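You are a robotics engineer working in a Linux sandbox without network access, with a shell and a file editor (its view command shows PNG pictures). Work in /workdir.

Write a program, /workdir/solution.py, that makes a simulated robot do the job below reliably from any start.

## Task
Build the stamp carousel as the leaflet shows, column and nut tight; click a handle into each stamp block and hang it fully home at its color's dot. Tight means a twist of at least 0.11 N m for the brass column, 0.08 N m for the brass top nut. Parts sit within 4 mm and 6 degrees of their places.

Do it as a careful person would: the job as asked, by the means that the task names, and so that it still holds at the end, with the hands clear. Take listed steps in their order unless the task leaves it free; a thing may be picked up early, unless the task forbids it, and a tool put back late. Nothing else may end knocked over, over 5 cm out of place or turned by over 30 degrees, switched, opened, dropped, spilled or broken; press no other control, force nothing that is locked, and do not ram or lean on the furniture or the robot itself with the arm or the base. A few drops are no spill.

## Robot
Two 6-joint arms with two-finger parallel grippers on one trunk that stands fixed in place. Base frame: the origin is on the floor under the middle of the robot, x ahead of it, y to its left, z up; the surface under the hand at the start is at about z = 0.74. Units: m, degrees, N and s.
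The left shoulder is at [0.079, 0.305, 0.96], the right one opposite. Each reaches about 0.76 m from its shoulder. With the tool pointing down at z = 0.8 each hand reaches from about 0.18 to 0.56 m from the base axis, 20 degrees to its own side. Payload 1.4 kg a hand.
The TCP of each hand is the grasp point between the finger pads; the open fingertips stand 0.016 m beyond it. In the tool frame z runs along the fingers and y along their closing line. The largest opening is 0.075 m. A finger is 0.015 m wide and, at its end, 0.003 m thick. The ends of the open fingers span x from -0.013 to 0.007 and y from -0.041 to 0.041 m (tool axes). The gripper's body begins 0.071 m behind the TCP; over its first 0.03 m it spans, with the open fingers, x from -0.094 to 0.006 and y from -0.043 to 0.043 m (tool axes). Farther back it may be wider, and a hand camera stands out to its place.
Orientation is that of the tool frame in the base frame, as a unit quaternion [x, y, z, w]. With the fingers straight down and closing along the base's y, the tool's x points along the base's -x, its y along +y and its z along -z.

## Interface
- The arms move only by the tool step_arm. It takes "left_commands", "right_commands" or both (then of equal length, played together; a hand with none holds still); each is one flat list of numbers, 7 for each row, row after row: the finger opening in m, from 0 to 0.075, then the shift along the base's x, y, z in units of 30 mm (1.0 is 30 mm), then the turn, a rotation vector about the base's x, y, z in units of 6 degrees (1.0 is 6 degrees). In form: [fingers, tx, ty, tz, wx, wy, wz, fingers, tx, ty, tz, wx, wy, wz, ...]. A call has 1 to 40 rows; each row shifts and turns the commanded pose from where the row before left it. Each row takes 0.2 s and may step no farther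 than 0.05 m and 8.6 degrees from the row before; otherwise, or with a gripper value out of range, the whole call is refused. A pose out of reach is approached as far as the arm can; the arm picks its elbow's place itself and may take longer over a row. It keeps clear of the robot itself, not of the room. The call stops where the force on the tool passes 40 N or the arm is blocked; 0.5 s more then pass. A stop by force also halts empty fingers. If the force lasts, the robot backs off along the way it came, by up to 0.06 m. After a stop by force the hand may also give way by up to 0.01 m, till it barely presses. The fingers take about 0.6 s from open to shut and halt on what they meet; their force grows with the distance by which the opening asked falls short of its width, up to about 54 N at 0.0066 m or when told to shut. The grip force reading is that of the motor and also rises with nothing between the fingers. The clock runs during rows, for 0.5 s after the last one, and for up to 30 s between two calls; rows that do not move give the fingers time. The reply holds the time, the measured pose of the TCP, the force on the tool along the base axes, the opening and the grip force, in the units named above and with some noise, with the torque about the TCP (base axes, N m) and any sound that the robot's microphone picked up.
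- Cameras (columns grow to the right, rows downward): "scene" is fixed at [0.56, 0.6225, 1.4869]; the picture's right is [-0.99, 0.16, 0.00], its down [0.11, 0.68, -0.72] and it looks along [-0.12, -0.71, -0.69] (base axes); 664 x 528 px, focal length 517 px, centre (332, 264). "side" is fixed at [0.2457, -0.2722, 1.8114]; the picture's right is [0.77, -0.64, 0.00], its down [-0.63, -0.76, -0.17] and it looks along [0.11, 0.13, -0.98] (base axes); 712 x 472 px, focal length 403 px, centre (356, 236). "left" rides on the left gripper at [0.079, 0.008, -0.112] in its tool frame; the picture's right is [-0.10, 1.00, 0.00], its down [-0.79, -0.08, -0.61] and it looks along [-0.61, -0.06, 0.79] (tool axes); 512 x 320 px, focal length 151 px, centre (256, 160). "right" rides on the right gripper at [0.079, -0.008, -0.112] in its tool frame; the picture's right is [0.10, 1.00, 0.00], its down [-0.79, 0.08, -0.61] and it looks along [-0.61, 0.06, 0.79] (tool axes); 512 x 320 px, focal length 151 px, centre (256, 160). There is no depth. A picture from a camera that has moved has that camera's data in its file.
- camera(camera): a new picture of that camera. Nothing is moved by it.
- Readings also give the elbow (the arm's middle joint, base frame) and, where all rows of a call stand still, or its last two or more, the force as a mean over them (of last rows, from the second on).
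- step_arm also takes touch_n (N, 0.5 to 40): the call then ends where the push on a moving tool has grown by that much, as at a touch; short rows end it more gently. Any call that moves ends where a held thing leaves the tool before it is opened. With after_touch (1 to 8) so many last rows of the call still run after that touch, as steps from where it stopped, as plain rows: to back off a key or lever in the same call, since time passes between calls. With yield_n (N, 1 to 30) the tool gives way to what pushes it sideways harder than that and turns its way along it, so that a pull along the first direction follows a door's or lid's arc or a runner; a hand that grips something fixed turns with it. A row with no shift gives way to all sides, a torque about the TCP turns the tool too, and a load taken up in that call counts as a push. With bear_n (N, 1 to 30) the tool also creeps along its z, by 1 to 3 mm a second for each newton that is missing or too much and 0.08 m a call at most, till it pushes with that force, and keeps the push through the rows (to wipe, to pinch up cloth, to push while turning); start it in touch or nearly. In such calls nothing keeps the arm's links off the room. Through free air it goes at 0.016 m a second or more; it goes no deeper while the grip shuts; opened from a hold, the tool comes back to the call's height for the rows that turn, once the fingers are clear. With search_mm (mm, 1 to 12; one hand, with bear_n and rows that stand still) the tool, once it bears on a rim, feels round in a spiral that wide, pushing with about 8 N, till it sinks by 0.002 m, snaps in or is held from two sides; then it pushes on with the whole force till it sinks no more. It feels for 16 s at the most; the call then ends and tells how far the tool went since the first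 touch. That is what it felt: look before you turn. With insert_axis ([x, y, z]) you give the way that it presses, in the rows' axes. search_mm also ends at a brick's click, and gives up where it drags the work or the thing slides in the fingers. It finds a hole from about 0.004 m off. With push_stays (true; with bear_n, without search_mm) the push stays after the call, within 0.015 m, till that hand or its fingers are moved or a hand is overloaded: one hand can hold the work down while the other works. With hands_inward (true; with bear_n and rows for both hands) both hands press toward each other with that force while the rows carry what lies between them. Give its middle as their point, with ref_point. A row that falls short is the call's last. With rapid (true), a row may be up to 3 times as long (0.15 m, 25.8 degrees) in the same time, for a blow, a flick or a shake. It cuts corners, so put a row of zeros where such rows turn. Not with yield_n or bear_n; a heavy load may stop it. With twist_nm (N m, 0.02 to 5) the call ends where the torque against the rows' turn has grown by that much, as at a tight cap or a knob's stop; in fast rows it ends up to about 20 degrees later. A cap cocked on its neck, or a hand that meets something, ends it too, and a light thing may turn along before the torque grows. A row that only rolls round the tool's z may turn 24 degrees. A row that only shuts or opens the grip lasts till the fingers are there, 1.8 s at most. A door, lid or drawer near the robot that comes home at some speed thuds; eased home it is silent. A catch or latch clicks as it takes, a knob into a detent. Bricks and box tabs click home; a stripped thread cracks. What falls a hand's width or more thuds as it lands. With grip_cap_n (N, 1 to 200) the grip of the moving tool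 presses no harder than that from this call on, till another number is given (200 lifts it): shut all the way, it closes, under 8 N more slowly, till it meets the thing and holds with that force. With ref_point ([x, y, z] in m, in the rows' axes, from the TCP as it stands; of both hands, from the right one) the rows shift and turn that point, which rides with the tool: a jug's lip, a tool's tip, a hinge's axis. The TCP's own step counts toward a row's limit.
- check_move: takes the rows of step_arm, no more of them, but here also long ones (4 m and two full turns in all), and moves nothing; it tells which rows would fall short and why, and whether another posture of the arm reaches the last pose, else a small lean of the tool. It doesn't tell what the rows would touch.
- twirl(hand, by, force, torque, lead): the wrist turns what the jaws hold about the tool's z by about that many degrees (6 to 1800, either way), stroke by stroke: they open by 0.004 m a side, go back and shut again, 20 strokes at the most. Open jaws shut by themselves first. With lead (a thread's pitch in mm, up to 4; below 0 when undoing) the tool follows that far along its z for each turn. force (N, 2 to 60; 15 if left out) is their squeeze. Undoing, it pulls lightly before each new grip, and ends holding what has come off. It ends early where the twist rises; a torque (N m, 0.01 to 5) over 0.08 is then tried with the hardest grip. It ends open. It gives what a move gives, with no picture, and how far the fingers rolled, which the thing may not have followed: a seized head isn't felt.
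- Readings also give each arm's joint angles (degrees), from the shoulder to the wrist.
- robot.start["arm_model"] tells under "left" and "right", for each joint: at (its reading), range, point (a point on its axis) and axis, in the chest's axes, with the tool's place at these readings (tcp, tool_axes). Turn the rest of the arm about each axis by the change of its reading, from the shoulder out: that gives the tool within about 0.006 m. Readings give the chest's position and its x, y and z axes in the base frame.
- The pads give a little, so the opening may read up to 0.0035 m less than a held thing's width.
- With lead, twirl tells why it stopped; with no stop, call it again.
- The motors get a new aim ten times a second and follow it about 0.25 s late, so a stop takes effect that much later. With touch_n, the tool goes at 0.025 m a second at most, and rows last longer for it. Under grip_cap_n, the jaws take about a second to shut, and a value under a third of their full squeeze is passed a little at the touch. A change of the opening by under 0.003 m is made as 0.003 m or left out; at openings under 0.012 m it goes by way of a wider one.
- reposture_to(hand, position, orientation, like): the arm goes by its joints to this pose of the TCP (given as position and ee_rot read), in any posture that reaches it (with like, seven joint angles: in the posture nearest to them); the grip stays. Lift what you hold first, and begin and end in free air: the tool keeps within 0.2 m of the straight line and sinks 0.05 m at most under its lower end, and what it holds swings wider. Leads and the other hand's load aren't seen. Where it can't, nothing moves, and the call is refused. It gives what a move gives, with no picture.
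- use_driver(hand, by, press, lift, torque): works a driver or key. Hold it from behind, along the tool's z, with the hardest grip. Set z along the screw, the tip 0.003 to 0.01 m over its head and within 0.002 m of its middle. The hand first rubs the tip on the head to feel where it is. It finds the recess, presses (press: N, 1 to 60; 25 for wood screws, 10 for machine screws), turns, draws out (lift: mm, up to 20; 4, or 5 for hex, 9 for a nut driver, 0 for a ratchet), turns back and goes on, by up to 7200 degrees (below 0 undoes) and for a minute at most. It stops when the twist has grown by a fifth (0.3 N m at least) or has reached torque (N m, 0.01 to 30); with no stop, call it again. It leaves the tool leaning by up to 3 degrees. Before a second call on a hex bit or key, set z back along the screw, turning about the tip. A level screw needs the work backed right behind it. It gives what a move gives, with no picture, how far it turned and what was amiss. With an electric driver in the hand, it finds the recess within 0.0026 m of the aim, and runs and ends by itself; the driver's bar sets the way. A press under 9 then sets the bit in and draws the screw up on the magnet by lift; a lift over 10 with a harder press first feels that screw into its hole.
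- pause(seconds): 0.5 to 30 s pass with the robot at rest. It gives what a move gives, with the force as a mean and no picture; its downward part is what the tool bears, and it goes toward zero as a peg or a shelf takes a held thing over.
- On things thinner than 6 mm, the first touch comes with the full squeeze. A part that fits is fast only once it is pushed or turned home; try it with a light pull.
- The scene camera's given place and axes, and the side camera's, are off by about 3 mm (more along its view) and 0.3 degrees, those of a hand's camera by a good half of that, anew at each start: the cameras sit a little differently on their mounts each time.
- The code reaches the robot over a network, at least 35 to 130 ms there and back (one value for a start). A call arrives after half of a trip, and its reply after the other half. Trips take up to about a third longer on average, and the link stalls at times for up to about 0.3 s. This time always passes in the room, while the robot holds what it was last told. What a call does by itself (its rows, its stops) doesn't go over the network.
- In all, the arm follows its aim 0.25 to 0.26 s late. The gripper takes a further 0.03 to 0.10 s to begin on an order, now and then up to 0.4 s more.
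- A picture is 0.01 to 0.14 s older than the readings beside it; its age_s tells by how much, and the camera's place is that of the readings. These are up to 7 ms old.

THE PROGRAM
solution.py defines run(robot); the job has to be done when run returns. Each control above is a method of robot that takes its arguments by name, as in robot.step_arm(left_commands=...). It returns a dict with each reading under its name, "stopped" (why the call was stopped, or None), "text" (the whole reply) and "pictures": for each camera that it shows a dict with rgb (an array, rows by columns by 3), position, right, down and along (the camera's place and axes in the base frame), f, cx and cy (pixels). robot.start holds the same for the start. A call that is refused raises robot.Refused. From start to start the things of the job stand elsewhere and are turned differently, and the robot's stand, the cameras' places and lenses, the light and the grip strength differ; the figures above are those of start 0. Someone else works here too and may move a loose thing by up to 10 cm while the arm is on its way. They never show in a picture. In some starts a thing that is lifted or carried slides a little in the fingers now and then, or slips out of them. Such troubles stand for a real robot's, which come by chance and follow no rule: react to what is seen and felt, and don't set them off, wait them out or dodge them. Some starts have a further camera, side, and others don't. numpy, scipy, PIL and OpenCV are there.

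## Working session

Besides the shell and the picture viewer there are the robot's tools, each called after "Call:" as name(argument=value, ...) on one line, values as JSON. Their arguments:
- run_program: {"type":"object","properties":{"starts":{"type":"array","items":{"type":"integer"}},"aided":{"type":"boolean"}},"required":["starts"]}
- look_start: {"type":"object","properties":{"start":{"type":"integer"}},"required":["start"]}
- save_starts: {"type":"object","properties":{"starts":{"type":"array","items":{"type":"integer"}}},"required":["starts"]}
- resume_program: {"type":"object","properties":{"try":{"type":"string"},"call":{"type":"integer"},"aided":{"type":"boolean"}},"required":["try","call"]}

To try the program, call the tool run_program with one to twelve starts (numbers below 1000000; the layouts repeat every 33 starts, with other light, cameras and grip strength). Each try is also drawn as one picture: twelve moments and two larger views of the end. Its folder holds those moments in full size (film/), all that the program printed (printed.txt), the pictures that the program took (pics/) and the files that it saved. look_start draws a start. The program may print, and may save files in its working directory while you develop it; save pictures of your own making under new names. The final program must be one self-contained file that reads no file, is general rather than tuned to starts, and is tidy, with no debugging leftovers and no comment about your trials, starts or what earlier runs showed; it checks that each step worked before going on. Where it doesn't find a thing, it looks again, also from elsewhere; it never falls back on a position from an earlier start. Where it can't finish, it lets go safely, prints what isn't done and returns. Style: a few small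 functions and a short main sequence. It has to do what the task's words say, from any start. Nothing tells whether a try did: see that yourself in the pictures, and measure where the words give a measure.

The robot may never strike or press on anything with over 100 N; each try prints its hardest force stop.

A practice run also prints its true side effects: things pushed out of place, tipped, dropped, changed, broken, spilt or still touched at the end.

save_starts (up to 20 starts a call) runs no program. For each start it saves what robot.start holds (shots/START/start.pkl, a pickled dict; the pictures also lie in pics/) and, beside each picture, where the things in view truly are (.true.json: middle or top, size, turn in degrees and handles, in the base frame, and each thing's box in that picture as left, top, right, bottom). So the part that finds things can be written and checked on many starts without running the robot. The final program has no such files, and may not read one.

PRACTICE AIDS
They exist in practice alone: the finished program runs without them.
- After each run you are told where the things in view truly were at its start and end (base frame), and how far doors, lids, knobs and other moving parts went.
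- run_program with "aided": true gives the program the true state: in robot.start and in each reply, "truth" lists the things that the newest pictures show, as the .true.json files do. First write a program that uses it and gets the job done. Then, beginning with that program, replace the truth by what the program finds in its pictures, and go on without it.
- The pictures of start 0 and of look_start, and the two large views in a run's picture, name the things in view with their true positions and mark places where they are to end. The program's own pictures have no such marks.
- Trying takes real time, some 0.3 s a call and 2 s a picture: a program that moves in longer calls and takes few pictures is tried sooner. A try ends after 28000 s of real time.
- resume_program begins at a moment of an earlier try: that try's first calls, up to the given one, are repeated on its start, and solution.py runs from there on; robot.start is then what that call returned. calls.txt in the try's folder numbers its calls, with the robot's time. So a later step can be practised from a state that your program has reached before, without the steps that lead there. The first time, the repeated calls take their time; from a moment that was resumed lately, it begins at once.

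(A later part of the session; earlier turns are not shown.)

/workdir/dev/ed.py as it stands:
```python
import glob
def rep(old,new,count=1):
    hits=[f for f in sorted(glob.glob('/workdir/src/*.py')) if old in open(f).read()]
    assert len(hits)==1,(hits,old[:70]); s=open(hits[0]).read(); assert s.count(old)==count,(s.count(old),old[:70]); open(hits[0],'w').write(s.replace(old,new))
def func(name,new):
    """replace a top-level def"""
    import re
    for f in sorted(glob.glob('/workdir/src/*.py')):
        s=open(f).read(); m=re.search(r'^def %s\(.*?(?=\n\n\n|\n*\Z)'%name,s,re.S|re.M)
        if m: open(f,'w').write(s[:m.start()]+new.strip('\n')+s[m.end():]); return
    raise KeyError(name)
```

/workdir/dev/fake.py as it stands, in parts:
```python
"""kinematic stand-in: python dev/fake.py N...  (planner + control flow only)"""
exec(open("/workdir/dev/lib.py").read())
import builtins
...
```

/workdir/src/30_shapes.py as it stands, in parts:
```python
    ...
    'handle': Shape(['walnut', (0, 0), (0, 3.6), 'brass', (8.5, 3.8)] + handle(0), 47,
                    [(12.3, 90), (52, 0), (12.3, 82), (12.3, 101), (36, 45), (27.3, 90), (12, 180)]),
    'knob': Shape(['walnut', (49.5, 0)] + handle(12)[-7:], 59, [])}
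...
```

View /workdir/tmp/n1.png

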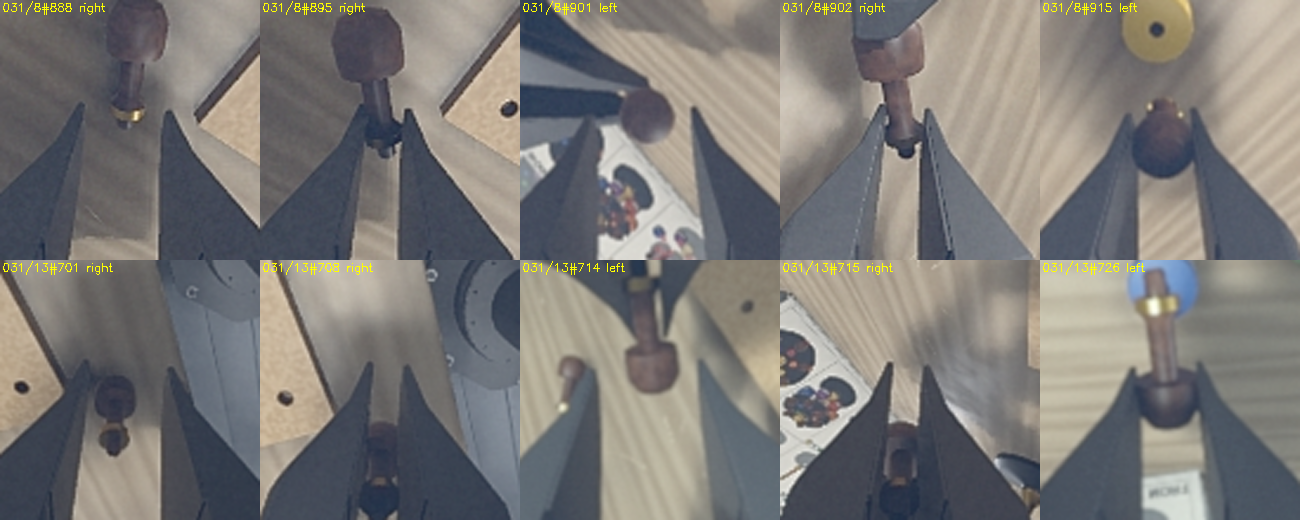

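```bash
cd /workdir; python - <<'EOF'
import sys; sys.path.insert(0,'/workdir/dev')
from ed import *
rep("[(12.3, 90), (52, 0), (12.3, 82), (12.3, 101), (36, 45), (27.3, 90), (12, 180)]","[(12.3, 90), (36, 45), (52, 0), (12.3, 82), (12, 180), (12.3, 101), (27.3, 90)]")
EOF
grep -h -A4 "put . handle" runs/03[01]_start*/notes.txt | grep -E "put|meas|TROUB" | cut -c1-150 | head -20
(python dev/ds2.py 031_start0 031_start4 031_start7 031_start21 031_start5 > tmp/a.txt 2>&1 & python dev/ds2.py 031_start12 031_start13 031_start15 031_start31 > tmp/b.txt 2>&1; wait); cat tmp/a.txt tmp/b.txt; rm tmp/sv_030_start12.pkl tmp/sv_030_start8.pkl tmp/sv_030_start0.pkl tmp/sv_030_start7.pkl tmp/sv_030_start4.pkl
```

```text
031_start0 [22, 327]
031_start4 [22, 248, 427, 664]
031_start7 [22, 659]
031_start21 [22, 66, 85, 104]
031_start5 [22]
031_start12 [22, 69, 216, 856]
031_start13 [22, 221, 264, 699]
031_start15 [22, 92, 122, 297]
031_start31 [22, 424, 862]
```

```bash
cd /workdir; for s in 0 4 7 11 12 15 31; do echo "== $s"; grep -B5 "TROUBLE" runs/031_start$s/notes.txt | grep -vE "route|peck|^--" | cut -c1-175 | awk '/TROUBLE/{print p2; print p1; print substr($0,1,110)} {p2=p1; p1=$0}'; done
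```

```text
== 0
  #304 meas handle sc 0.18 d[0.0 0.0 0.0] r0.0 in hand [-5.6 0.0 9.4] a[-0.97  0.   -0.26] true-[-1.3 -5.4 0.1] tilt 88.0/90 FAILED
#304 t=617 hand_over handle
TROUBLE the right arm stopped: stopped in row 8 (right hand): the held thing left the tool; the commanded pose
== 4
  #224 meas wheel sc 0.63 d[-0.2 -1.2 -0.5] r0.7 in hand [-1.5 -1.2 11.5] a[-0.48 -0.   -0.88] true-[1.7 -2.1 -0.3] tilt 1.1/1 
#224 t=424 seat R column
TROUBLE the right arm stopped: stopped in row 4 (right hand): the held thing left the tool; the commanded pose
  #404 meas handle sc 0.26 d[0.6 -0.4 -1.0] r0.9 in hand [-5.4 -0.5 7.3] a[-1.    0.    0.01] true-[1.4 2.4 -0.2] tilt 92.0/90 
#404 t=816 hand_over handle
TROUBLE the right arm stopped: stopped in row 21 (right hand): the held thing left the tool; the commanded pos
#404 t=816 hand_over handle
TROUBLE the right arm stopped: stopped in row 21 (right hand): the held thing left the tool; the commanded pose is now the measured one
TROUBLE the handle does not go in
TROUBLE the handle does not go in
#638 t=1181 survey 
TROUBLE the left arm stopped: stopped in row 6 (left hand): the held thing left the tool; the commanded pose i
#664 t=1229 pick R handle
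  #666 meas handle sc -0.00 d[0.0 0.0 0.0] r0.0 at [287.4 -109.6 752.1] true-[-37.7 -14.0 -0.1] tilt 90.4/90 FAILED
TROUBLE the handle is not where it should be
== 7
  #631 meas handle sc 0.43 d[1.9 -1.8 -0.5] r3.3 at [413.9 -275.6 761.0] true-[0.5 -1.8 1.1] tilt 99.7/97 
  #633 meas handle sc 0.39 d[0.8 -1.0 -0.1] r0.8 at [414.1 -276.8 761.2] true-[1.1 -2.9 1.0] tilt 100.1/97 
TROUBLE the right hand missed its hold
== 11
#528 t=923 pick L purple block
  #531 meas purple block sc 0.00 d[0.0 0.0 0.0] r0.0 at [665.6 228.3 740.1] true-[0.6 93.3 0.6] tilt 0.0/0 FAILED
TROUBLE the purple block is not where it should be
  #673 meas handle sc 0.24 d[-2.3 -0.8 -0.2] r1.5 in hand [-4.8 1.3 8.1] a[-0.96  0.01 -0.29] true-[-2.5 -1.4 1.9] tilt 52.5/55 
  #676 meas handle sc 0.26 d[-0.1 -0.4 0.2] r0.7 in hand [-4.7 0.9 8.2] a[-0.95  0.02 -0.3 ] true-[-2.0 -1.6 2.0] tilt 52.2/55 
TROUBLE the left arm stopped: out of reach
  #980 meas handle sc 0.31 d[-0.9 1.5 1.3] r1.5 in hand [-4.8 0.1 9.4] a[-0.96  0.01 -0.29] true-[1.1 -1.9 0.3] tilt 71.0/74 
  #983 meas handle sc 0.19 d[-0.1 -0.1 -0.6] r0.6 in hand [-4.8 -0.6 9.3] a[-0.96  0.01 -0.28] true-[-0.0 -1.9 -0.3] tilt 71.2/74 
TROUBLE the right hand missed its hold
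== 12
  #40 meas foot sc 0.90 d[-0.2 0.6 -0.4] r0.3 at [638.0 -100.7 739.5] true-[-0.8 1.3 -0.5] tilt 0.5/0 
  #42 meas foot sc 0.85 d[0.1 -0.1 -0.3] r0.2 at [638.1 -100.8 739.2] true-[-0.8 1.2 -0.8] tilt 0.4/0 
TROUBLE the right arm stopped: stopped in row 6 (right hand): the arm was blocked; the commanded pose is now t
  #192 meas wheel sc 0.68 d[1.8 0.3 1.2] r0.5 in hand [-2.1 0.6 10.2] a[-0.5   0.   -0.86] true-[0.6 -0.4 -0.1] tilt 2.0/1 
#192 t=413 seat R column
TROUBLE the right arm stopped: stopped in row 6 (right hand): the held thing left the tool; the commanded pose
  #831 meas yellow stamp sc 0.16 d[0.2 -1.1 -0.2] r0.2 at [511.5 59.8 739.8] true-[-1.5 -1.2 0.3] tilt 0.1/0 
  #834 meas yellow stamp sc 0.07 d[0.0 0.0 0.0] r0.0 at [511.5 59.8 739.8] true-[-1.5 -1.2 0.3] tilt 0.1/0 FAILED
TROUBLE the yellow stamp is not where it should be
== 15
  #60 meas foot sc 0.91 d[-0.1 1.0 -0.1] r0.5 at [590.6 2.8 739.6] true-[-1.2 1.8 -0.4] tilt 0.6/0 
  #62 meas foot sc 0.81 d[0.2 0.3 -0.1] r0.4 at [590.8 3.1 739.5] true-[-1.1 2.1 -0.5] tilt 0.4/0 
TROUBLE the left arm stopped: stopped in row 6 (left hand): the arm was blocked; the commanded pose is now the
CHECKPOINT 1 call 100
===== screw the column on call 100 t 191.1
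TROUBLE the column is not to be seen
  #273 meas nut sc 0.34 d[0.3 -0.5 -0.2] r0.1 at [526.2 -425.1 739.4] true-[-0.8 -0.1 -0.6] tilt 0.0/0 
  #275 meas nut sc 0.12 d[0.0 0.0 0.0] r0.0 at [526.2 -425.1 739.4] true-[-0.8 -0.1 -0.6] tilt 0.0/0 FAILED
TROUBLE the nut is not where it should be
== 31
  #396 meas handle sc 0.63 d[-0.4 1.4 -0.1] r0.8 at [546.9 -240.3 753.5] true-[1.1 -0.4 0.9] tilt 91.1/90 
  #398 meas handle sc 0.56 d[-1.4 0.3 -0.2] r2.4 at [545.6 -239.9 755.2] true-[-0.2 -0.1 1.4] tilt 93.5/90 
TROUBLE the right hand missed its hold
  #833 meas green block sc 0.93 d[0.7 1.6 -0.1] r0.1 at [420.2 510.0 740.0] true-[-2.8 1.0 0.5] tilt 0.0/0 
  #835 meas green block sc 0.93 d[0.3 -0.4 -0.1] r0.1 at [420.5 509.5 739.9] true-[-2.5 0.5 0.4] tilt 0.0/0 
TROUBLE the left arm stopped: stopped in row 7 (left hand): the held thing left the tool; the commanded pose i
```

```bash
cd /workdir; wc -l src/*.py; cat src/70_skills.py
```

```text
  206 src/00_geometry.py
  240 src/10_calibration.py
  205 src/20_arm.py
  198 src/30_shapes.py
  177 src/40_vision.py
  122 src/50_table.py
  197 src/60_plan.py
  358 src/70_skills.py
  188 src/80_job.py
   53 src/85_main.py
 1944 total


# ---------------------------------------------------------------- looking at parts

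OUTLOOKS = [([0.31, 0.30, 0.91], (0, 15, 0)), ([0.50, 0.33, 0.90], (35, 22, 0)),
            ([0.50, 0.08, 0.90], (-15, 28, -25)), ([0.33, 0.05, 0.90], (-70, 10, -40))]       # for the left hand
SHADED = {'yellow': 'brass', 'brass': 'walnut'}     # what a material may pass for in the shade of a hand


def look_round(arm, stray):
    """Pictures of the table from several sides, each from up to so far off the usual place."""
    views = []
    for place, (yaw, lean, toward) in OUTLOOKS:
        tool = frame(np.multiply(place, [1, arm.sign, 1]), attitude(yaw * arm.sign, lean, toward * arm.sign))
        q = arm.joints(tool) + stray * RANDOM.uniform(-1, 1, 6) * [1, 0, 0, 0, 1, 3]
        free = [q for q in [raised(arm, q, up) for up in (0, 5, 10, 20)] if path_clearance(arm, [q], obstacles(arm)) > 0.03]
        if free:
            travel(arm, arm.pose(free[0]))
            views.append(arm.look())
    swing_over(arm, arm.joints(arm.home))
    return views


def look_everywhere(rig):
    """Pictures of the table from all cameras.  The first ones fix the frame that all is measured in."""
    first = rig.table is None
    park(rig)
    if first:
        rig.scene()
    views = [view for arm in rig.arms for view in look_round(arm, 0.0 if first else 0.15)]
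    if first:
        rig.calibration.freeze(views)
    return views + [rig.scene()]


def survey(rig):
    """Looks over the table, and searches for the parts that are not where they were."""
    first, views = rig.table is None, look_everywhere(rig)
    rig.table = rig.table or Table(views)
    for part in [part for part in rig.parts if not part.built and not part.holder]:
        if part.missed or not measured(rig, part, views, 0.5):
            rig.parts.remove(part)
    for view, part in product(views, rig.parts):
        blot(view, view.clear, part)
    for least, kind in product((0.5, 0.3), SHAPES):
        if missing(rig, kind):
            search(rig, kind, views, least)
    if first:
        rig.table.note_clutter(rig.parts)


def the(rig, kind):
    if not parts(rig, kind):
        raise Trouble(f'the {kind} is not to be seen')
    return parts(rig, kind)[0]


def freedom_of(part):
    """The likely errors of a part's pose, as shifts and turns about its middle."""
    if not part.holder:
        return np.diag([0.003, 0.003, 0.0002, 0, 0, 0.15]) if part.built else resting(part.shape)
    tool = part.holder.pose()
    shifts, turns = tool[:3, :3].T * [[0.002], [0.001], [0.0012]], tool[:3, :3].T * [[0.008], [0.035], [0.008]]
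    return np.block([[shifts, 0 * shifts], [np.cross(turns, part.middle - carry(tool, PAD[None])), turns]])


def measured(rig, part, views, least=0.25):
    """Fits a part's pose to new pictures; tells whether they bear it out.  All that is built moves with what carries it."""
    before, others, shape = part.pose, [other for other in rig.parts if other is not part], part.shape
    for view in views if shape.material == 'yellow' or shape.material == 'brass' and part.holder else []:
        view.shares[shape.material] = cv2.add(view.shares[shape.material], view.shares[SHADED[shape.material]])
    masked, turned = sights(views, sample(part), others), before @ ROLLS
    start = turned[agreement(shape, turned, masked).argmax()] if shape.dots and part.built else before
    pose, part.score = fit(shape, start, masked, freedom_of(part))
    if norm(spot(pose) - spot(start)) > 0.002:
        pose, part.score = fit(shape, pose, masked, freedom_of(part))
    leap = max(norm(spot(pose, end) - spot(before, end)) for end in (0, shape.height)) > 0.003
    if part.holder and leap and part.score < agreement(shape, before[None], masked)[0] + 0.05:
        return False
    if part.score > least:
        part.pose = pose
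        for other in others if part.sure else []:
            if other.built:
                other.pose = pose @ inverse(before) @ other.pose
    return part.score > least


def measure(rig, part, views):
    """Corrects a part's pose by close pictures.  What a hand holds is known by feel to be there."""
    large = part.shape.radius > 0.05 and not part.built
    if not measured(rig, part, views, 0.3 if large else 0.13) and not part.holder:
        raise Trouble(f'the {part.kind} is not where it should be')


# ---------------------------------------------------------------- taking parts up and putting them down

WEIGHT = {'foot': 11.5, 'column': 2.1, 'wheel': 1.0, 'nut': 0.8}


def park(rig):
    for arm in sorted(rig.arms, key=lambda arm: bool(arm.load)):
        if not arm.parked():
            swing_over(arm, arm.joints(arm.home))


def reach(arm, tool, within=0.001, tip=PAD, step=0.01):
    """Moves straight to a pose and makes sure that the pads, or the tip of an upright load, are there."""
    arm.line(tool, step)
    if not arm.settle(tool, within, tip, axis(tool) if tip is PAD else UP):
        raise Trouble(f'something is in the way of the {arm.name} hand')


def close(arm, width, force=200):
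    arm.grip(0, force)
    if not -0.004 < arm.width - width < 0.002:
        raise Trouble(f'the {arm.name} hand missed its hold')


def grasp(arm, part, hold, tool, looks=True):
    """Closes the hand on a part, measuring it twice on the way."""
    mount, arm.hold, arm.opening = inverse(tool) @ part.pose, hold, hold.opening
    travel(arm, tool @ BACK)
    part.missed = True
    for share, within in ((0.5, 0.003), (0, 0.001)):
        if looks:
            measure(arm.rig, part, [eye.look() for eye in (arm, part.holder) if eye])
        reach(arm, part.pose @ inverse(mount) @ frame(spot(BACK) * share), within, step=0.007)
    close(arm, hold.width, hold.force)
    part.pass_to(arm)
    part.missed = False
    across, lengthwise = spot(part.mount, hold.height) * [0, 1, 0], axis(part.mount)
    part.mount = nudged(part.mount, np.r_[-across, rotvec(swing(lengthwise, lengthwise * [1, 0, 1]))], hold.height)


def back_off(arm, way):
    """Moves the hand along a way, as far as the arm allows."""
    poses = [frame(way * share) @ arm.pose() for share in (1, 0.7, 0.4)]
    for pose in [pose for pose in poses if arm.room(pose) > -3][:1]:
        arm.line(pose, 0.01)


def withdraw(arm):
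    """Opens the hand and draws it back along its fingers."""
    arm.press(0 * UP)
    if arm.load:
        arm.load.pass_to(None)
    arm.grip(max(arm.hold.opening, arm.opening))
    back_off(arm, -0.05 * axis(arm.pose()))


def bear(arm):
    """Lets the hand exert just the force that carries its load."""
    arm.press(UP * WEIGHT.get(arm.load and arm.load.kind, 0.0))


def lift(arm):
    lifted = frame(LIFT) @ arm.pose()
    bear(arm)
    arm.line(lifted, 0.008)
    measured(arm.rig, arm.load, [arm.look()])


def pick(arm, part, hold):
    grasp(arm, part, hold, tool_for(arm, part, hold.mount, hold.opening, where(part)))
    lift(arm)


def hand_over(part, hold):
    giver = part.holder
    gives, takes = meeting(part, hold)
    travel(giver, gives)
    grasp(giver.other, part, hold, giver.pose() @ inverse(gives) @ takes)
    withdraw(giver)
    bear(part.holder)
    back_off(part.holder, -0.05 * axis(part.holder.pose()))


def take(part, steps):
    """Follows a route; returns the arm that then holds the part."""
    if not steps:
        raise Trouble(f'no hand can take the {part.kind} where it belongs')
    pick(steps[0][0], part, steps[0][1])
    if steps[1:]:
        hand_over(part, steps[1][1])
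    return part.holder


def ease(arm, goal):
    """What it costs to have the held part at a goal."""
    suits = arm in (goal.arms or arm.rig.arms) and abs(arm.hold.tilt) <= goal.tilt
    return best_tool(arm, arm.load.mount, arm.hold.opening, goal, others_than(arm.rig, arm.load))[0] if suits else np.inf


def empty_hands(rig):
    for arm in rig.arms:
        if arm.load:
            put(arm, free_places(rig, arm.load, partial(remoteness, [arm])))


def fetch(rig, part, goal):
    """Gets a part into a hand that can bring it to a goal, if need be by way of a handier place."""
    if part.holder and ease(part.holder, goal) < 9:
        return part.holder
    empty_hands(rig)
    cost, steps = route(rig, part, goal)
    if cost > 9:
        detours = [detour(rig, part, goal, arms) for arms in (rig.arms, [rig.left], [rig.right])]
        total, first_steps, nearer = min(detours, key=lambda entry: entry[0])
        if total < cost or first_steps and not steps:
            put(take(part, first_steps), nearer)
            steps = route(rig, part, goal)[1]
    return take(part, steps)


def bring(arm, goal):
    """Carries the held part to where its way to the goal begins; returns the part's pose at the goal."""
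    part = arm.load
    tool = tool_for(arm, part, part.mount, arm.hold.opening, goal)
    travel(arm, frame(goal.way) @ tool)
    return tool @ part.mount


def put(arm, goal):
    """Sets the held part down on the table; from a little above it if the fingertips would get there first."""
    part, over = arm.load, UP * (0.0 if ease(arm, goal) < 15 else 0.006)
    pose = bring(arm, Goal(frame(over) @ goal.poses, costs=goal.costs))
    measured(arm.rig, part, [arm.look()])
    reach(arm, frame(UP * 0.006) @ pose @ inverse(part.mount), 0.003)
    arm.line(frame(-UP * 0.001) @ pose @ inverse(part.mount), 0.003)
    shift = (part.middle - spot(pose, part.shape.middle)) * [1, 1, 0]
    withdraw(arm)
    part.pose = frame(shift - over) @ pose
    measure(arm.rig, part, [arm.look()])


def move(rig, part, goal):
    put(fetch(rig, part, goal), goal)


# ---------------------------------------------------------------- fitting parts together

TIGHT = 0.2     # N m on the wrist at rest, well over its friction and over what is asked for
OFFSETS = np.array([[x, y, 0] for x, y in product(np.linspace(-0.006, 0.006, 31), repeat=2)])


def on_top(part, height, **demands):
    """The goal of standing on a part's axis."""
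    return Goal(frame(spot(part.pose, height)) @ ROLLS, UP * 0.025, **demands)


def peck(arm, tool, carrying, above):
    """Sets the held part down from so far above a pose of the hand, and presses lightly."""
    if norm(arm.push - carrying):
        arm.follow(arm.straight(frame(UP * 0.002) @ arm.pose()), carrying)
        arm.line(frame(UP * (spot(tool) - spot(arm.pose()) + above)) @ arm.pose(), 0.004)
    reach(arm, frame(UP * above) @ tool, above / 5, spot(arm.load.mount), 0.004)
    arm.line(frame(-UP * 0.002) @ tool, 0.002)
    arm.press(carrying - 4.5 * UP)


def likeliest(landings, sunk, expected):
    """The offset at which a part most likely goes in, after it did or did not at others."""
    near = lambda points: np.exp(-(norm((OFFSETS[:, None] - points)[..., :2]) / 0.0012) ** 4)
    prior = (1 + (norm(OFFSETS - expected) / 0.003) ** 2) ** -3
    return OFFSETS[(near(OFFSETS) @ (prior * np.where(sunk, near(landings) + 0.003, 1 - 0.9 * near(landings)).prod(1))).argmax()]


def seat(arm, base, height, depth):
    """Sets the held part on the peg or hole of a base: feels the rim beside it, then tries round about until it sinks in."""
    part, carrying = arm.load, arm.push
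    axes = bring(arm, on_top(base, height))[:3, :3]
    back_off(arm, -0.015 * unit(arm.pose()[:3, 0] * [1, 1, 0]))      # out of the camera's sight of the base
    view = arm.look()
    measure(arm.rig, part, [view])
    if part.kind != 'wheel':        # it hides what it goes on
        measure(arm.rig, base, [view])
    hole = spot(base.pose, height)
    tool, sight = frame(hole, axes) @ inverse(part.mount), (hole - view.eye) / (hole - view.eye)[2]
    peck(arm, frame(unit(np.cross(UP, sight)) * (depth + 0.003)) @ tool, carrying, 0.011)
    landings, drift = (spot(part.pose) - hole)[None], 0 * UP
    note('   rim ', mm(landings[-1]), arm.force)
    if landings[0, 2] < -0.007:
        raise Trouble(f'the {part.kind} does not meet the {base.kind}')
    for _ in range(14):
        rim = landings[:, 2].max()
        offset = likeliest(landings, landings[:, 2] < rim - 0.55 * depth, rim * (sight - UP))   # errors lie along the sight
        peck(arm, frame(offset - drift + UP * rim) @ tool, carrying, 0.0035)
        landings = np.vstack([landings, spot(part.pose) - hole])
        drift = drift + (landings[-1] - offset) * [1, 1, 0] / len(landings)
        note('   peck', mm(offset), mm(landings[-1]), arm.force)
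        if landings[-1, 2] < rim - 0.55 * depth:
            return
    raise Trouble(f'the {part.kind} does not go in')


def upright(centre, yaws):
    """Poses of a hand that points straight down with its pads at a point."""
    return frame(centre) @ spin(yaws) @ frame(-DOWN @ PAD, DOWN)


def roll(arm, start, centre, degrees, **options):
    """Turns the hand from a pose round the vertical through a point; returns why it stopped short."""
    turns = spin(degrees * eased(int(abs(degrees) / 8) + 4))
    return arm.play(arm.rows([arm.joints(tool) for tool in frame(centre) @ turns @ frame(-centre) @ start]), **options)


def stroke_ends(arm, centre):
    """The yaws between which an upright hand can turn clockwise round a point."""
    yaws = bearing(centre - arm.chain.root) + np.arange(110, -111, -5)
    free = yaws[arm.room(upright(centre, yaws)) > 3]
    if len(free) < 12:
        raise Trouble(f'the {arm.name} hand has no room to turn')
    return free[0], free[-1]


def yaw_of(arm):
    ahead = bearing(spot(arm.pose()) - arm.chain.root)
    return ahead + (bearing(-arm.pose()[:3, 0]) - ahead + 180) % 360 - 180


def stroke(arm, centre, first, last):
    """Grips what stands at a centre and turns it clockwise; tells whether it was tight from the outset."""
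    reach(arm, upright(centre, first), 0.0015)
    close(arm, 0.0255)
    roll(arm, upright(centre, first), centre, -10)
    tight = arm.torque[2] > TIGHT
    show(arm, 'test')
    if not tight:
        roll(arm, upright(centre, first - 10), centre, last - first + 10, twist_nm=0.3)
        show(arm, 'stroke')
    arm.grip(0.05)
    return tight


def tighten(arm, part, base, home, grip, turns):
    """Screws a seated part down by about so many turns to its home height on a base, gripping it at a height."""
    rig, centre = arm.rig, spot(base.pose, home + grip)
    first, last = stroke_ends(arm, centre)
    part.built = True
    if arm.load:
        part.turned = max(yaw_of(arm) - last, 0)
        roll(arm, arm.pose(), centre, -part.turned)
        withdraw(arm)
    part.pose, arm.opening = frame(spot(base.pose, home + 0.004)), 0.05
    travel(arm, upright(centre, yaw_of(arm).clip(last, first)) @ frame(spot(BACK) * 0.7))
    measure(rig, base, [arm.look()])
    tight = False
    while not tight and part.turned < 360 * (turns + 4):
        centre = spot(base.pose, home + grip + 0.005 * max(1 - part.turned / 360 / turns, 0))
        roll(arm, upright(at_height(centre, spot(arm.pose(), PAD[2])[2]), yaw_of(arm)), centre, first - yaw_of(arm))
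        tight = stroke(arm, centre, first, last) and part.turned > 180 * turns
        part.turned += max(first - yaw_of(arm), 30)
    withdraw(arm)
    part.pose = frame(spot(base.pose, home))
    if not tight:
        raise Trouble(f'the {part.kind} does not get tight')
    part.sure = True
    measured(rig, base, [arm.look()])
```

```bash
cd /workdir; cat src/80_job.py src/85_main.py; cat dev/e16.py dev/harness.py dev/trace.py
```

```text
# ---------------------------------------------------------------- the job

HOME = 0.055        # from the wheel's axis to a stamp that is home in its slot
SITE_ROOM = 0.125       # kept clear round the carousel's axis


def choose_site(rig):
    """The arm that is to turn the screws, and a place for the carousel where it can do that from straight above."""
    foot = the(rig, 'foot')
    places = np.vstack([spot(foot.pose), GRID[::2, ::2].reshape(-1, 3)])
    edge, gap = on_map(rig.table.edge, places, 0.0), rig.table.gap(places)
    costs = 40 * np.maximum(0.11 - edge, 0) + 30 * np.maximum(0.2 - gap, 0) + 99 * ((edge < 0.07) | (gap < 0.08))
    costs[0] -= 2
    for part in rig.parts:
        if part is not foot:
            costs += (norm((places - part.middle)[:, :2]) < SITE_ROOM) * (1 if 'block' in part.kind else 3)
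    spans = np.array([norm((places - arm.chain.root)[:, :2]) for arm in rig.arms])
    costs = costs + ((spans - 0.38) / 0.04) ** 2 + 99 * (spans > 0.425) + ((spans[::-1] - 0.56) / 0.04) ** 2
    side, index = np.unravel_index(costs.argmin(), costs.shape)
    return rig.arms[side], at_height(places[index], TABLE)


def stand_foot(rig):
    rig.builder, rig.site = choose_site(rig)
    foot = the(rig, 'foot')
    for part in rig.parts:
        if part is not foot and norm((part.middle - rig.site)[:2]) < SITE_ROOM:
            move(rig, part, free_places(rig, part, partial(remoteness, [rig.builder] if 'block' in part.kind else rig.arms)))
    if norm((foot.middle - rig.site)[:2]) > 0.005:
        move(rig, foot, Goal(frame(rig.site) @ ROLLS))
    foot.pose, foot.built, foot.sure = frame(at_height(foot.middle, TABLE)), True, True


def screw_on(rig, kind, base, top, sink, home, grip, turns):
    """Sets a part on the thread that ends at a height over a base, and tightens it."""
    part = the(rig, kind)
    if not part.built:
        seat(fetch(rig, part, on_top(base, top, arms=[rig.builder], tilt=0)), base, top, sink)
    tighten(rig.builder, part, base, home, grip, turns)


def fit_column(rig):
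    screw_on(rig, 'column', the(rig, 'foot'), top=0.03, sink=0.005, home=0.02, grip=0.083, turns=4)


def fit_wheel(rig):
    """Threads the wheel on the spindle's tip, from where it slides down once it is let go."""
    wheel, column = the(rig, 'wheel'), the(rig, 'column')
    seat(fetch(rig, wheel, on_top(column, 0.117, tilt=35)), column, 0.117, 0.008)
    arm, yaw = wheel.holder, spin(bearing(wheel.pose[:3, 0]))
    withdraw(arm)
    wheel.pose, wheel.built = frame(spot(column.pose, 0.0845)) @ yaw, True
    wheel.sure = measured(rig, wheel, [arm.look()], 0.5)
    if not wheel.sure:
        wheel.pose, wheel.built = frame(spot(column.pose, 0.108)) @ yaw, False
        raise Trouble('the wheel does not slide down')


def fit_nut(rig):
    screw_on(rig, 'nut', the(rig, 'wheel'), top=0.0325, sink=0.003, home=0.0235, grip=0.0125, turns=6)


def join(rig, block, handle):
    """Lets go of a handle that has clicked into a block, and notes that the two have become a stamp."""
    stamp = Part(block.kind.replace('block', 'stamp'), frame(at_height((block.middle + spot(handle.pose)) / 2, TABLE)))
    arm = handle.holder
    handle.pass_to(None)
    rig.parts = [part for part in rig.parts if part not in (block, handle)] + [stamp]
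    rig.stock.remove('handle')
    rig.stock[rig.stock.index(block.kind)] = stamp.kind
    withdraw(arm)


def easiest_handle(rig, goal):
    """The cost of bringing a handle to a goal, and that handle."""
    costs = [(ease(handle.holder, goal) - 9 if handle.holder else route(rig, handle, goal)[0], handle)
             for handle in parts(rig, 'handle') or [the(rig, 'handle')]]
    return min(costs, key=lambda entry: entry[0])


def click_handle(colour, rig):
    block = the(rig, f'{colour} block')
    socket = lambda: on_top(block, 0.021, tilt=10)
    cost, handle = easiest_handle(rig, socket())
    remote = min(remoteness([arm], block.middle) for arm in rig.arms) > 2
    if remote or cost > 8 or block.holder or angle(axis(block.pose), UP) > 20:
        move(rig, block, free_places(rig, block, partial(remoteness, rig.arms)))
        cost, handle = easiest_handle(rig, socket())
    arm, rig.heard = fetch(rig, handle, socket()), ''
    seat(arm, block, 0.021, 0.0075)
    for force in (20, 28):
        arm.press(-force * UP)
        show(arm, 'pressed')
        if 'snap' in rig.heard:
            return join(rig, block, handle)
    raise Trouble(f'the handle does not click into the {colour} block')


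def slot(wheel, colour, radius, over=0.0):
    """Where a stamp's bottom is in or before its slot, with its knob so far over the wheel."""
    return carry(wheel.pose, [level(SLOT[colour]) * radius + UP * (over - 0.0465)])[0]


def slot_goal(wheel, colour):
    return Goal(frame(slot(wheel, colour, HOME, 0.005)) @ ROLLS, slot(wheel, colour, HOME + 0.05) - slot(wheel, colour, HOME))


def line_up(stamp, wheel, colour):
    """Brings the held stamp upright to the mouth of its slot."""
    arm = stamp.holder
    for radius in (0.09, 0.078):
        views = [arm.look(), arm.rig.scene()]
        measure(arm.rig, stamp, views)
        measure(arm.rig, wheel, views)
        axes = swing(axis(stamp.pose), UP) @ stamp.pose[:3, :3]
        reach(arm, frame(slot(wheel, colour, radius, 0.007), axes) @ inverse(stamp.mount), 0.0012, spot(stamp.mount, 0.04))


def slide_in(stamp, place):
    """Pushes the held stamp to the end of its slot and lowers it; draws it out again if it catches on the way."""
    arm, inward, stamp.built = stamp.holder, unit(place(0) - place(1)), True
    arm.line(frame(place(HOME - 0.001, 0.006) - spot(stamp.pose)) @ arm.pose(), 0.003)
    arm.press(3 * inward)
    show(arm, 'down r %.1f' % (1000 * (place(0) - spot(stamp.pose, 0.04)) @ inward))
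    if (place(HOME) - spot(stamp.pose, 0.04)) @ inward < 0.005:
        arm.line(frame(UP * (place(HOME, 0.001) - spot(stamp.pose))) @ arm.pose(), 0.002)
    else:
        arm.press(0 * UP)
        reach(arm, frame(place(0.095, 0.007) - spot(stamp.pose)) @ arm.pose(), 0.003, step=0.004)
        stamp.built = False


def retake(rig, stamp):
    """Takes hold of a stamp that hangs in its slot."""
    hanging, choice = Goal(stamp.pose @ ROLLS, UP * 0.005), [hold for hold in holds(stamp.kind) if hold.height > 0.05]
    (_, hold), arm = min(((best_hold(arm, stamp, [hanging], choice, 30), arm) for arm in rig.arms), key=lambda entry: entry[0][0])
    if not hold:
        raise Trouble(f'no hand can take the {stamp.kind}')
    grasp(arm, stamp, hold, tool_for(arm, stamp, hold.mount, hold.opening, hanging), looks=False)


def check_hanging(rig, stamp, colour, views):
    """Sees by its knob whether a stamp is home, and whether it hangs in the wheel at all."""
    wheel = the(rig, 'wheel')
    home = slot(wheel, colour, HOME)
    knob = Part('knob', frame(home))
    masked = sights(views, sample(knob), [part for part in rig.parts if part not in (stamp, wheel)])
    places = frame([slot(wheel, colour, radius) for radius in np.arange(HOME, 0.075, 0.002)])
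    start = places[agreement(knob.shape, places, masked).argmax()]
    stamp.pose, score = fit(knob.shape, start, masked, np.diag([0.002, 0.002, 0.0002, 0, 0, 0])[:3])
    stamp.built, stamp.sure = score > 0.2, score > 0.2 and norm((spot(stamp.pose) - home)[:2]) < 0.0035
    note('   hanging', colour, '%.2f' % score, mm(spot(stamp.pose) - home), 'r %.1f' % (1000 * norm((stamp.middle - wheel.middle)[:2])))


def hang_stamp(colour, rig):
    stamp, wheel = the(rig, f'{colour} stamp'), the(rig, 'wheel')
    if stamp.built:
        retake(rig, stamp)
    else:
        bring(fetch(rig, stamp, slot_goal(wheel, colour)), slot_goal(wheel, colour))
    arm = stamp.holder
    for _ in range(4):
        if not stamp.built:
            line_up(stamp, wheel, colour)
        slide_in(stamp, partial(slot, wheel, colour))
        if stamp.built:
            break
    else:
        raise Trouble(f'the {colour} stamp catches in its slot')
    withdraw(arm)
    views = [arm.look(), rig.scene()]
    measure(rig, wheel, views)
    check_hanging(rig, stamp, colour, views)
    if not stamp.sure:
        raise Trouble(f'the {colour} stamp is not home')


def check_stamps(rig):
    """Looks at the finished carousel, and hangs again what is not home."""
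    views = look_everywhere(rig)
    measure(rig, the(rig, 'wheel'), views)
    for colour in COLOURS:
        check_hanging(rig, the(rig, f'{colour} stamp'), colour, views)
    for colour in COLOURS:
        if not the(rig, f'{colour} stamp').sure:
            hang_stamp(colour, rig)


# ---------------------------------------------------------------- the main sequence

def free_hands(rig):
    """After a mishap: eases off, gives up what is built in or lost, and draws the hands back, the empty ones first."""
    for arm in rig.arms:
        arm.mishaps.append(arm.pose())
        if arm.load and (arm.load.built or abs(arm.width - arm.hold.width + 0.001) > 0.006):
            arm.load.pass_to(None)
        bear(arm)
    for arm in sorted(rig.arms, key=lambda arm: bool(arm.load)):
        if arm.load:
            back_off(arm, LIFT)
        elif arm.hold and not arm.parked():
            withdraw(arm)
            swing_over(arm, arm.joints(arm.home))


def attempt(rig, step):
    """Carries out a step; after a mishap it looks over the table and tries again.  Tells whether it got done."""
    for tries in range(6):
        try:
            if tries:
                free_hands(rig)
                survey(rig)
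            step(rig)
            return True
        except Trouble as trouble:
            print('Trouble:', trouble); note('TROUBLE', trouble)
    return False


def steps():
    yield 'look over the table', survey
    yield 'stand the foot in a free place', stand_foot
    yield 'screw the column on', fit_column
    yield 'put the wheel on', fit_wheel
    yield 'screw the nut on', fit_nut
    for colour in ('orange', 'red', 'purple', 'blue', 'green', 'yellow'):
        yield f'click a handle into the {colour} block', partial(click_handle, colour)
        yield f'hang the {colour} stamp', partial(hang_stamp, colour)
    yield 'check the stamps', check_stamps


def run(robot):
    rig, todo = Rig(robot), list(steps())
    while todo and attempt(rig, todo[0][1]):
        todo.pop(0)
    if todo:
        print('Not done:', '; '.join(name for name, _ in todo))
    for tidy in (free_hands, empty_hands, park) if todo else (park,):
        attempt(rig, tidy)
_run_steps=steps
def experiment(robot):
    rig=Rig(Spy(robot))
    for i,(name,step) in enumerate(steps()):
        note('=====',name,'call',rig.robot.n,'t',rig.robot.last['time_s'])
        if not attempt(rig,step): print('NOT DONE',name); return
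        snap(rig,str(i))
    park(rig); note('END call',rig.robot.n,'t',rig.robot.last['time_s']); print('DONE')

# ================================================================ development harness
import pickle, time, os, sys, traceback, zlib
np.set_printoptions(precision=4, suppress=True, linewidth=170)
LOG = []
class Spy:
    def __init__(s, robot):
        s.r = robot; s.start = robot.start; s.Refused = robot.Refused; s.last = robot.start; s.n = 0; s.truth = robot.start.get('truth')
        s.file = None if isinstance(robot, Fake) else open('log.pkl', 'wb'); s.keep('start', {}, robot.start)
    def keep(s, *entry):
        if s.file: pickle.dump(entry, s.file); s.file.flush()
    def __getattr__(s, name):
        if name.startswith('_') or name == 'r': raise AttributeError(name)
        def f(**k):
            r = getattr(s.r, name)(**k); s.n += 1
            if 'left_position' in r: s.last = r
            if r.get('truth'): s.truth = r['truth']
            s.keep(name, k, r); return r
        return f
class Fake:
    Refused = Exception
    def __init__(s, start): s.start = start
def note(*a):
    with open('notes.txt', 'a') as f: print(*a, file=f)
def show(arm, tag=''):
    T = arm.pose(); L = arm.rig.robot.last; h = arm.name
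    note(f"#{arm.rig.robot.n} t={L['time_s']:.0f} {tag} {h[0]}", np.round(spot(T)*1000, 1), 'lean %.0f yaw %.0f' % (angle(axis(T), -UP), bearing(-T[:3, 0])), 'F', L[h+'_ft_force'], 'Tz', L[h+'_ft_torque'][2], 'w', L[h+'_grip_width'], (L['stopped'] or '')[:50], arm.rig.heard[-30:])
def truths(rig, name, cams=('scene',)):
    out = []
    for c in cams:
        r = rig.robot.camera(camera=c)
        out += [t for t in r['truth'] if name in t['name'] and t not in out]
    return out
def tshow(rig, name, cams=('scene',)):
    ts = truths(rig, name, cams)
    for t in ts: note('   TRUE', t['name'], t['centre'], 'yaw', t['yaw'], 'tilt', t['tilt'], t['foot_top_z'])
    return ts
def flatten(o, memo):
    """own objects -> plain data"""
    if id(o) in memo: return ('@ref', memo[id(o)])
    if isinstance(o, Spy): return ('@spy',)
    if isinstance(o, Shape): return ('@shape', [k for k in SHAPES if SHAPES[k] is o][0])
    if type(o).__module__ == __name__ and hasattr(o, '__dict__'):
        k = memo[id(o)] = len(memo)
        return ('@obj', k, type(o).__name__, {a: flatten(v, memo) for a, v in o.__dict__.items()})
    if type(o) in (list, tuple, set): return ('@seq', type(o).__name__, [flatten(v, memo) for v in o])
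    if type(o) is dict: return ('@dict', {a: flatten(v, memo) for a, v in o.items()})
    return ('@val', o)
def unflatten(d, memo, spy):
    if d[0] == '@ref': return memo[d[1]]
    if d[0] == '@spy': return spy
    if d[0] == '@shape': return SHAPES[d[1]]
    if d[0] == '@obj':
        o = memo[d[1]] = object.__new__(globals()[d[2]])
        for a, v in d[3].items(): o.__dict__[a] = unflatten(v, memo, spy)
        return o
    if d[0] == '@seq': return {'list': list, 'tuple': tuple, 'set': set}[d[1]](unflatten(v, memo, spy) for v in d[2])
    if d[0] == '@dict': return {a: unflatten(v, memo, spy) for a, v in d[1].items()}
    return d[1]
def checkpoint(rig, name, extra=None):
    open(f'cp_{name}.pkl', 'wb').write(zlib.compress(pickle.dumps((flatten((rig, extra), {}), rig.robot.n, rig.robot.last)), 1)); note('CHECKPOINT', name, 'call', rig.robot.n)
def restore(robot, path):
    d, n, last = pickle.loads(zlib.decompress(open(path, 'rb').read())); spy = Spy(robot); spy.n = n; spy.last = last
    return unflatten(d, {}, spy)

# ---- tracing
def traced(name, after=None):
    f = globals()[name]
    def g(*a, **k):
        rig = next((x if isinstance(x, Rig) else x.rig if isinstance(x, Arm) else x.holder.rig for x in a if isinstance(x, (Rig, Arm)) or isinstance(x, Part) and x.holder), None)
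        t = time.process_time(); head = f"#{rig.robot.n} t={rig.robot.last['time_s']:.0f} {name} " + ' '.join(x.name[0].upper() if isinstance(x, Arm) else x.kind for x in a if isinstance(x, (Arm, Part)))
        if not after: note(head)
        r = f(*a, **k)
        if after: note('  ' + head, after(r, *a, **k), '(%.1fs)' % (time.process_time() - t))
        return r
    globals()[name] = g
def mm(v): return '[' + ' '.join('%.1f' % (x * 1000) for x in v) + ']'
def holdstr(h): return 's%.0f tilt%d at%s o%.0f c%.1f' % (h.height * 1000, h.tilt, mm(spot(h.mount, h.height)[::2]), h.opening * 1000, h.cost)
def nearest_truth(rig, part):
    c = spot(part.pose, part.shape.height / 2); key = part.kind.replace(' block', ' stamp')
    if 'stamp' in part.kind: c = spot(part.pose, 0.0105)
    ts = [t for t in rig.robot.truth or [] if key in t['name']]
    if not ts: return ''
    t = min(ts, key=lambda t: norm(np.array(t['centre']) - c))
    return 'true-' + mm(c - t['centre']) + ' tilt %.1f/%d' % (angle(axis(part.pose), UP), t['tilt'])
_measured = measured
def measured(rig, part, views, least=0.25):
    t = time.process_time(); before = part.pose; r = _measured(rig, part, views, least); d = part.middle - spot(before, part.shape.middle)
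    s = 'sc %.2f d%s r%.1f ' % (part.score, mm(d), np.degrees(norm(rotvec(part.pose @ inverse(before)))))
    if part.holder: s += 'in hand %s a%s ' % (mm(spot(part.mount, part.holder.hold.height)), np.round(axis(part.mount), 2))
    else: s += 'at ' + mm(spot(part.pose)) + ' '
    note(f'  #{rig.robot.n} meas {part.kind}', s + nearest_truth(rig, part), '' if r else 'FAILED'); return r
traced('route', lambda r, *a: 'cost %.1f ' % r[0] + ' | '.join(arm.name[0].upper() + ' ' + holdstr(h) for arm, h in r[1]))
for _n in ('pick', 'hand_over', 'put', 'seat', 'survey', 'move'): traced(_n)
def snap(rig, name):
    checkpoint(rig, name)
def run(robot):
    try: experiment(robot)
    except Exception: traceback.print_exc(limit=-3, file=sys.stdout); note(traceback.format_exc())
```

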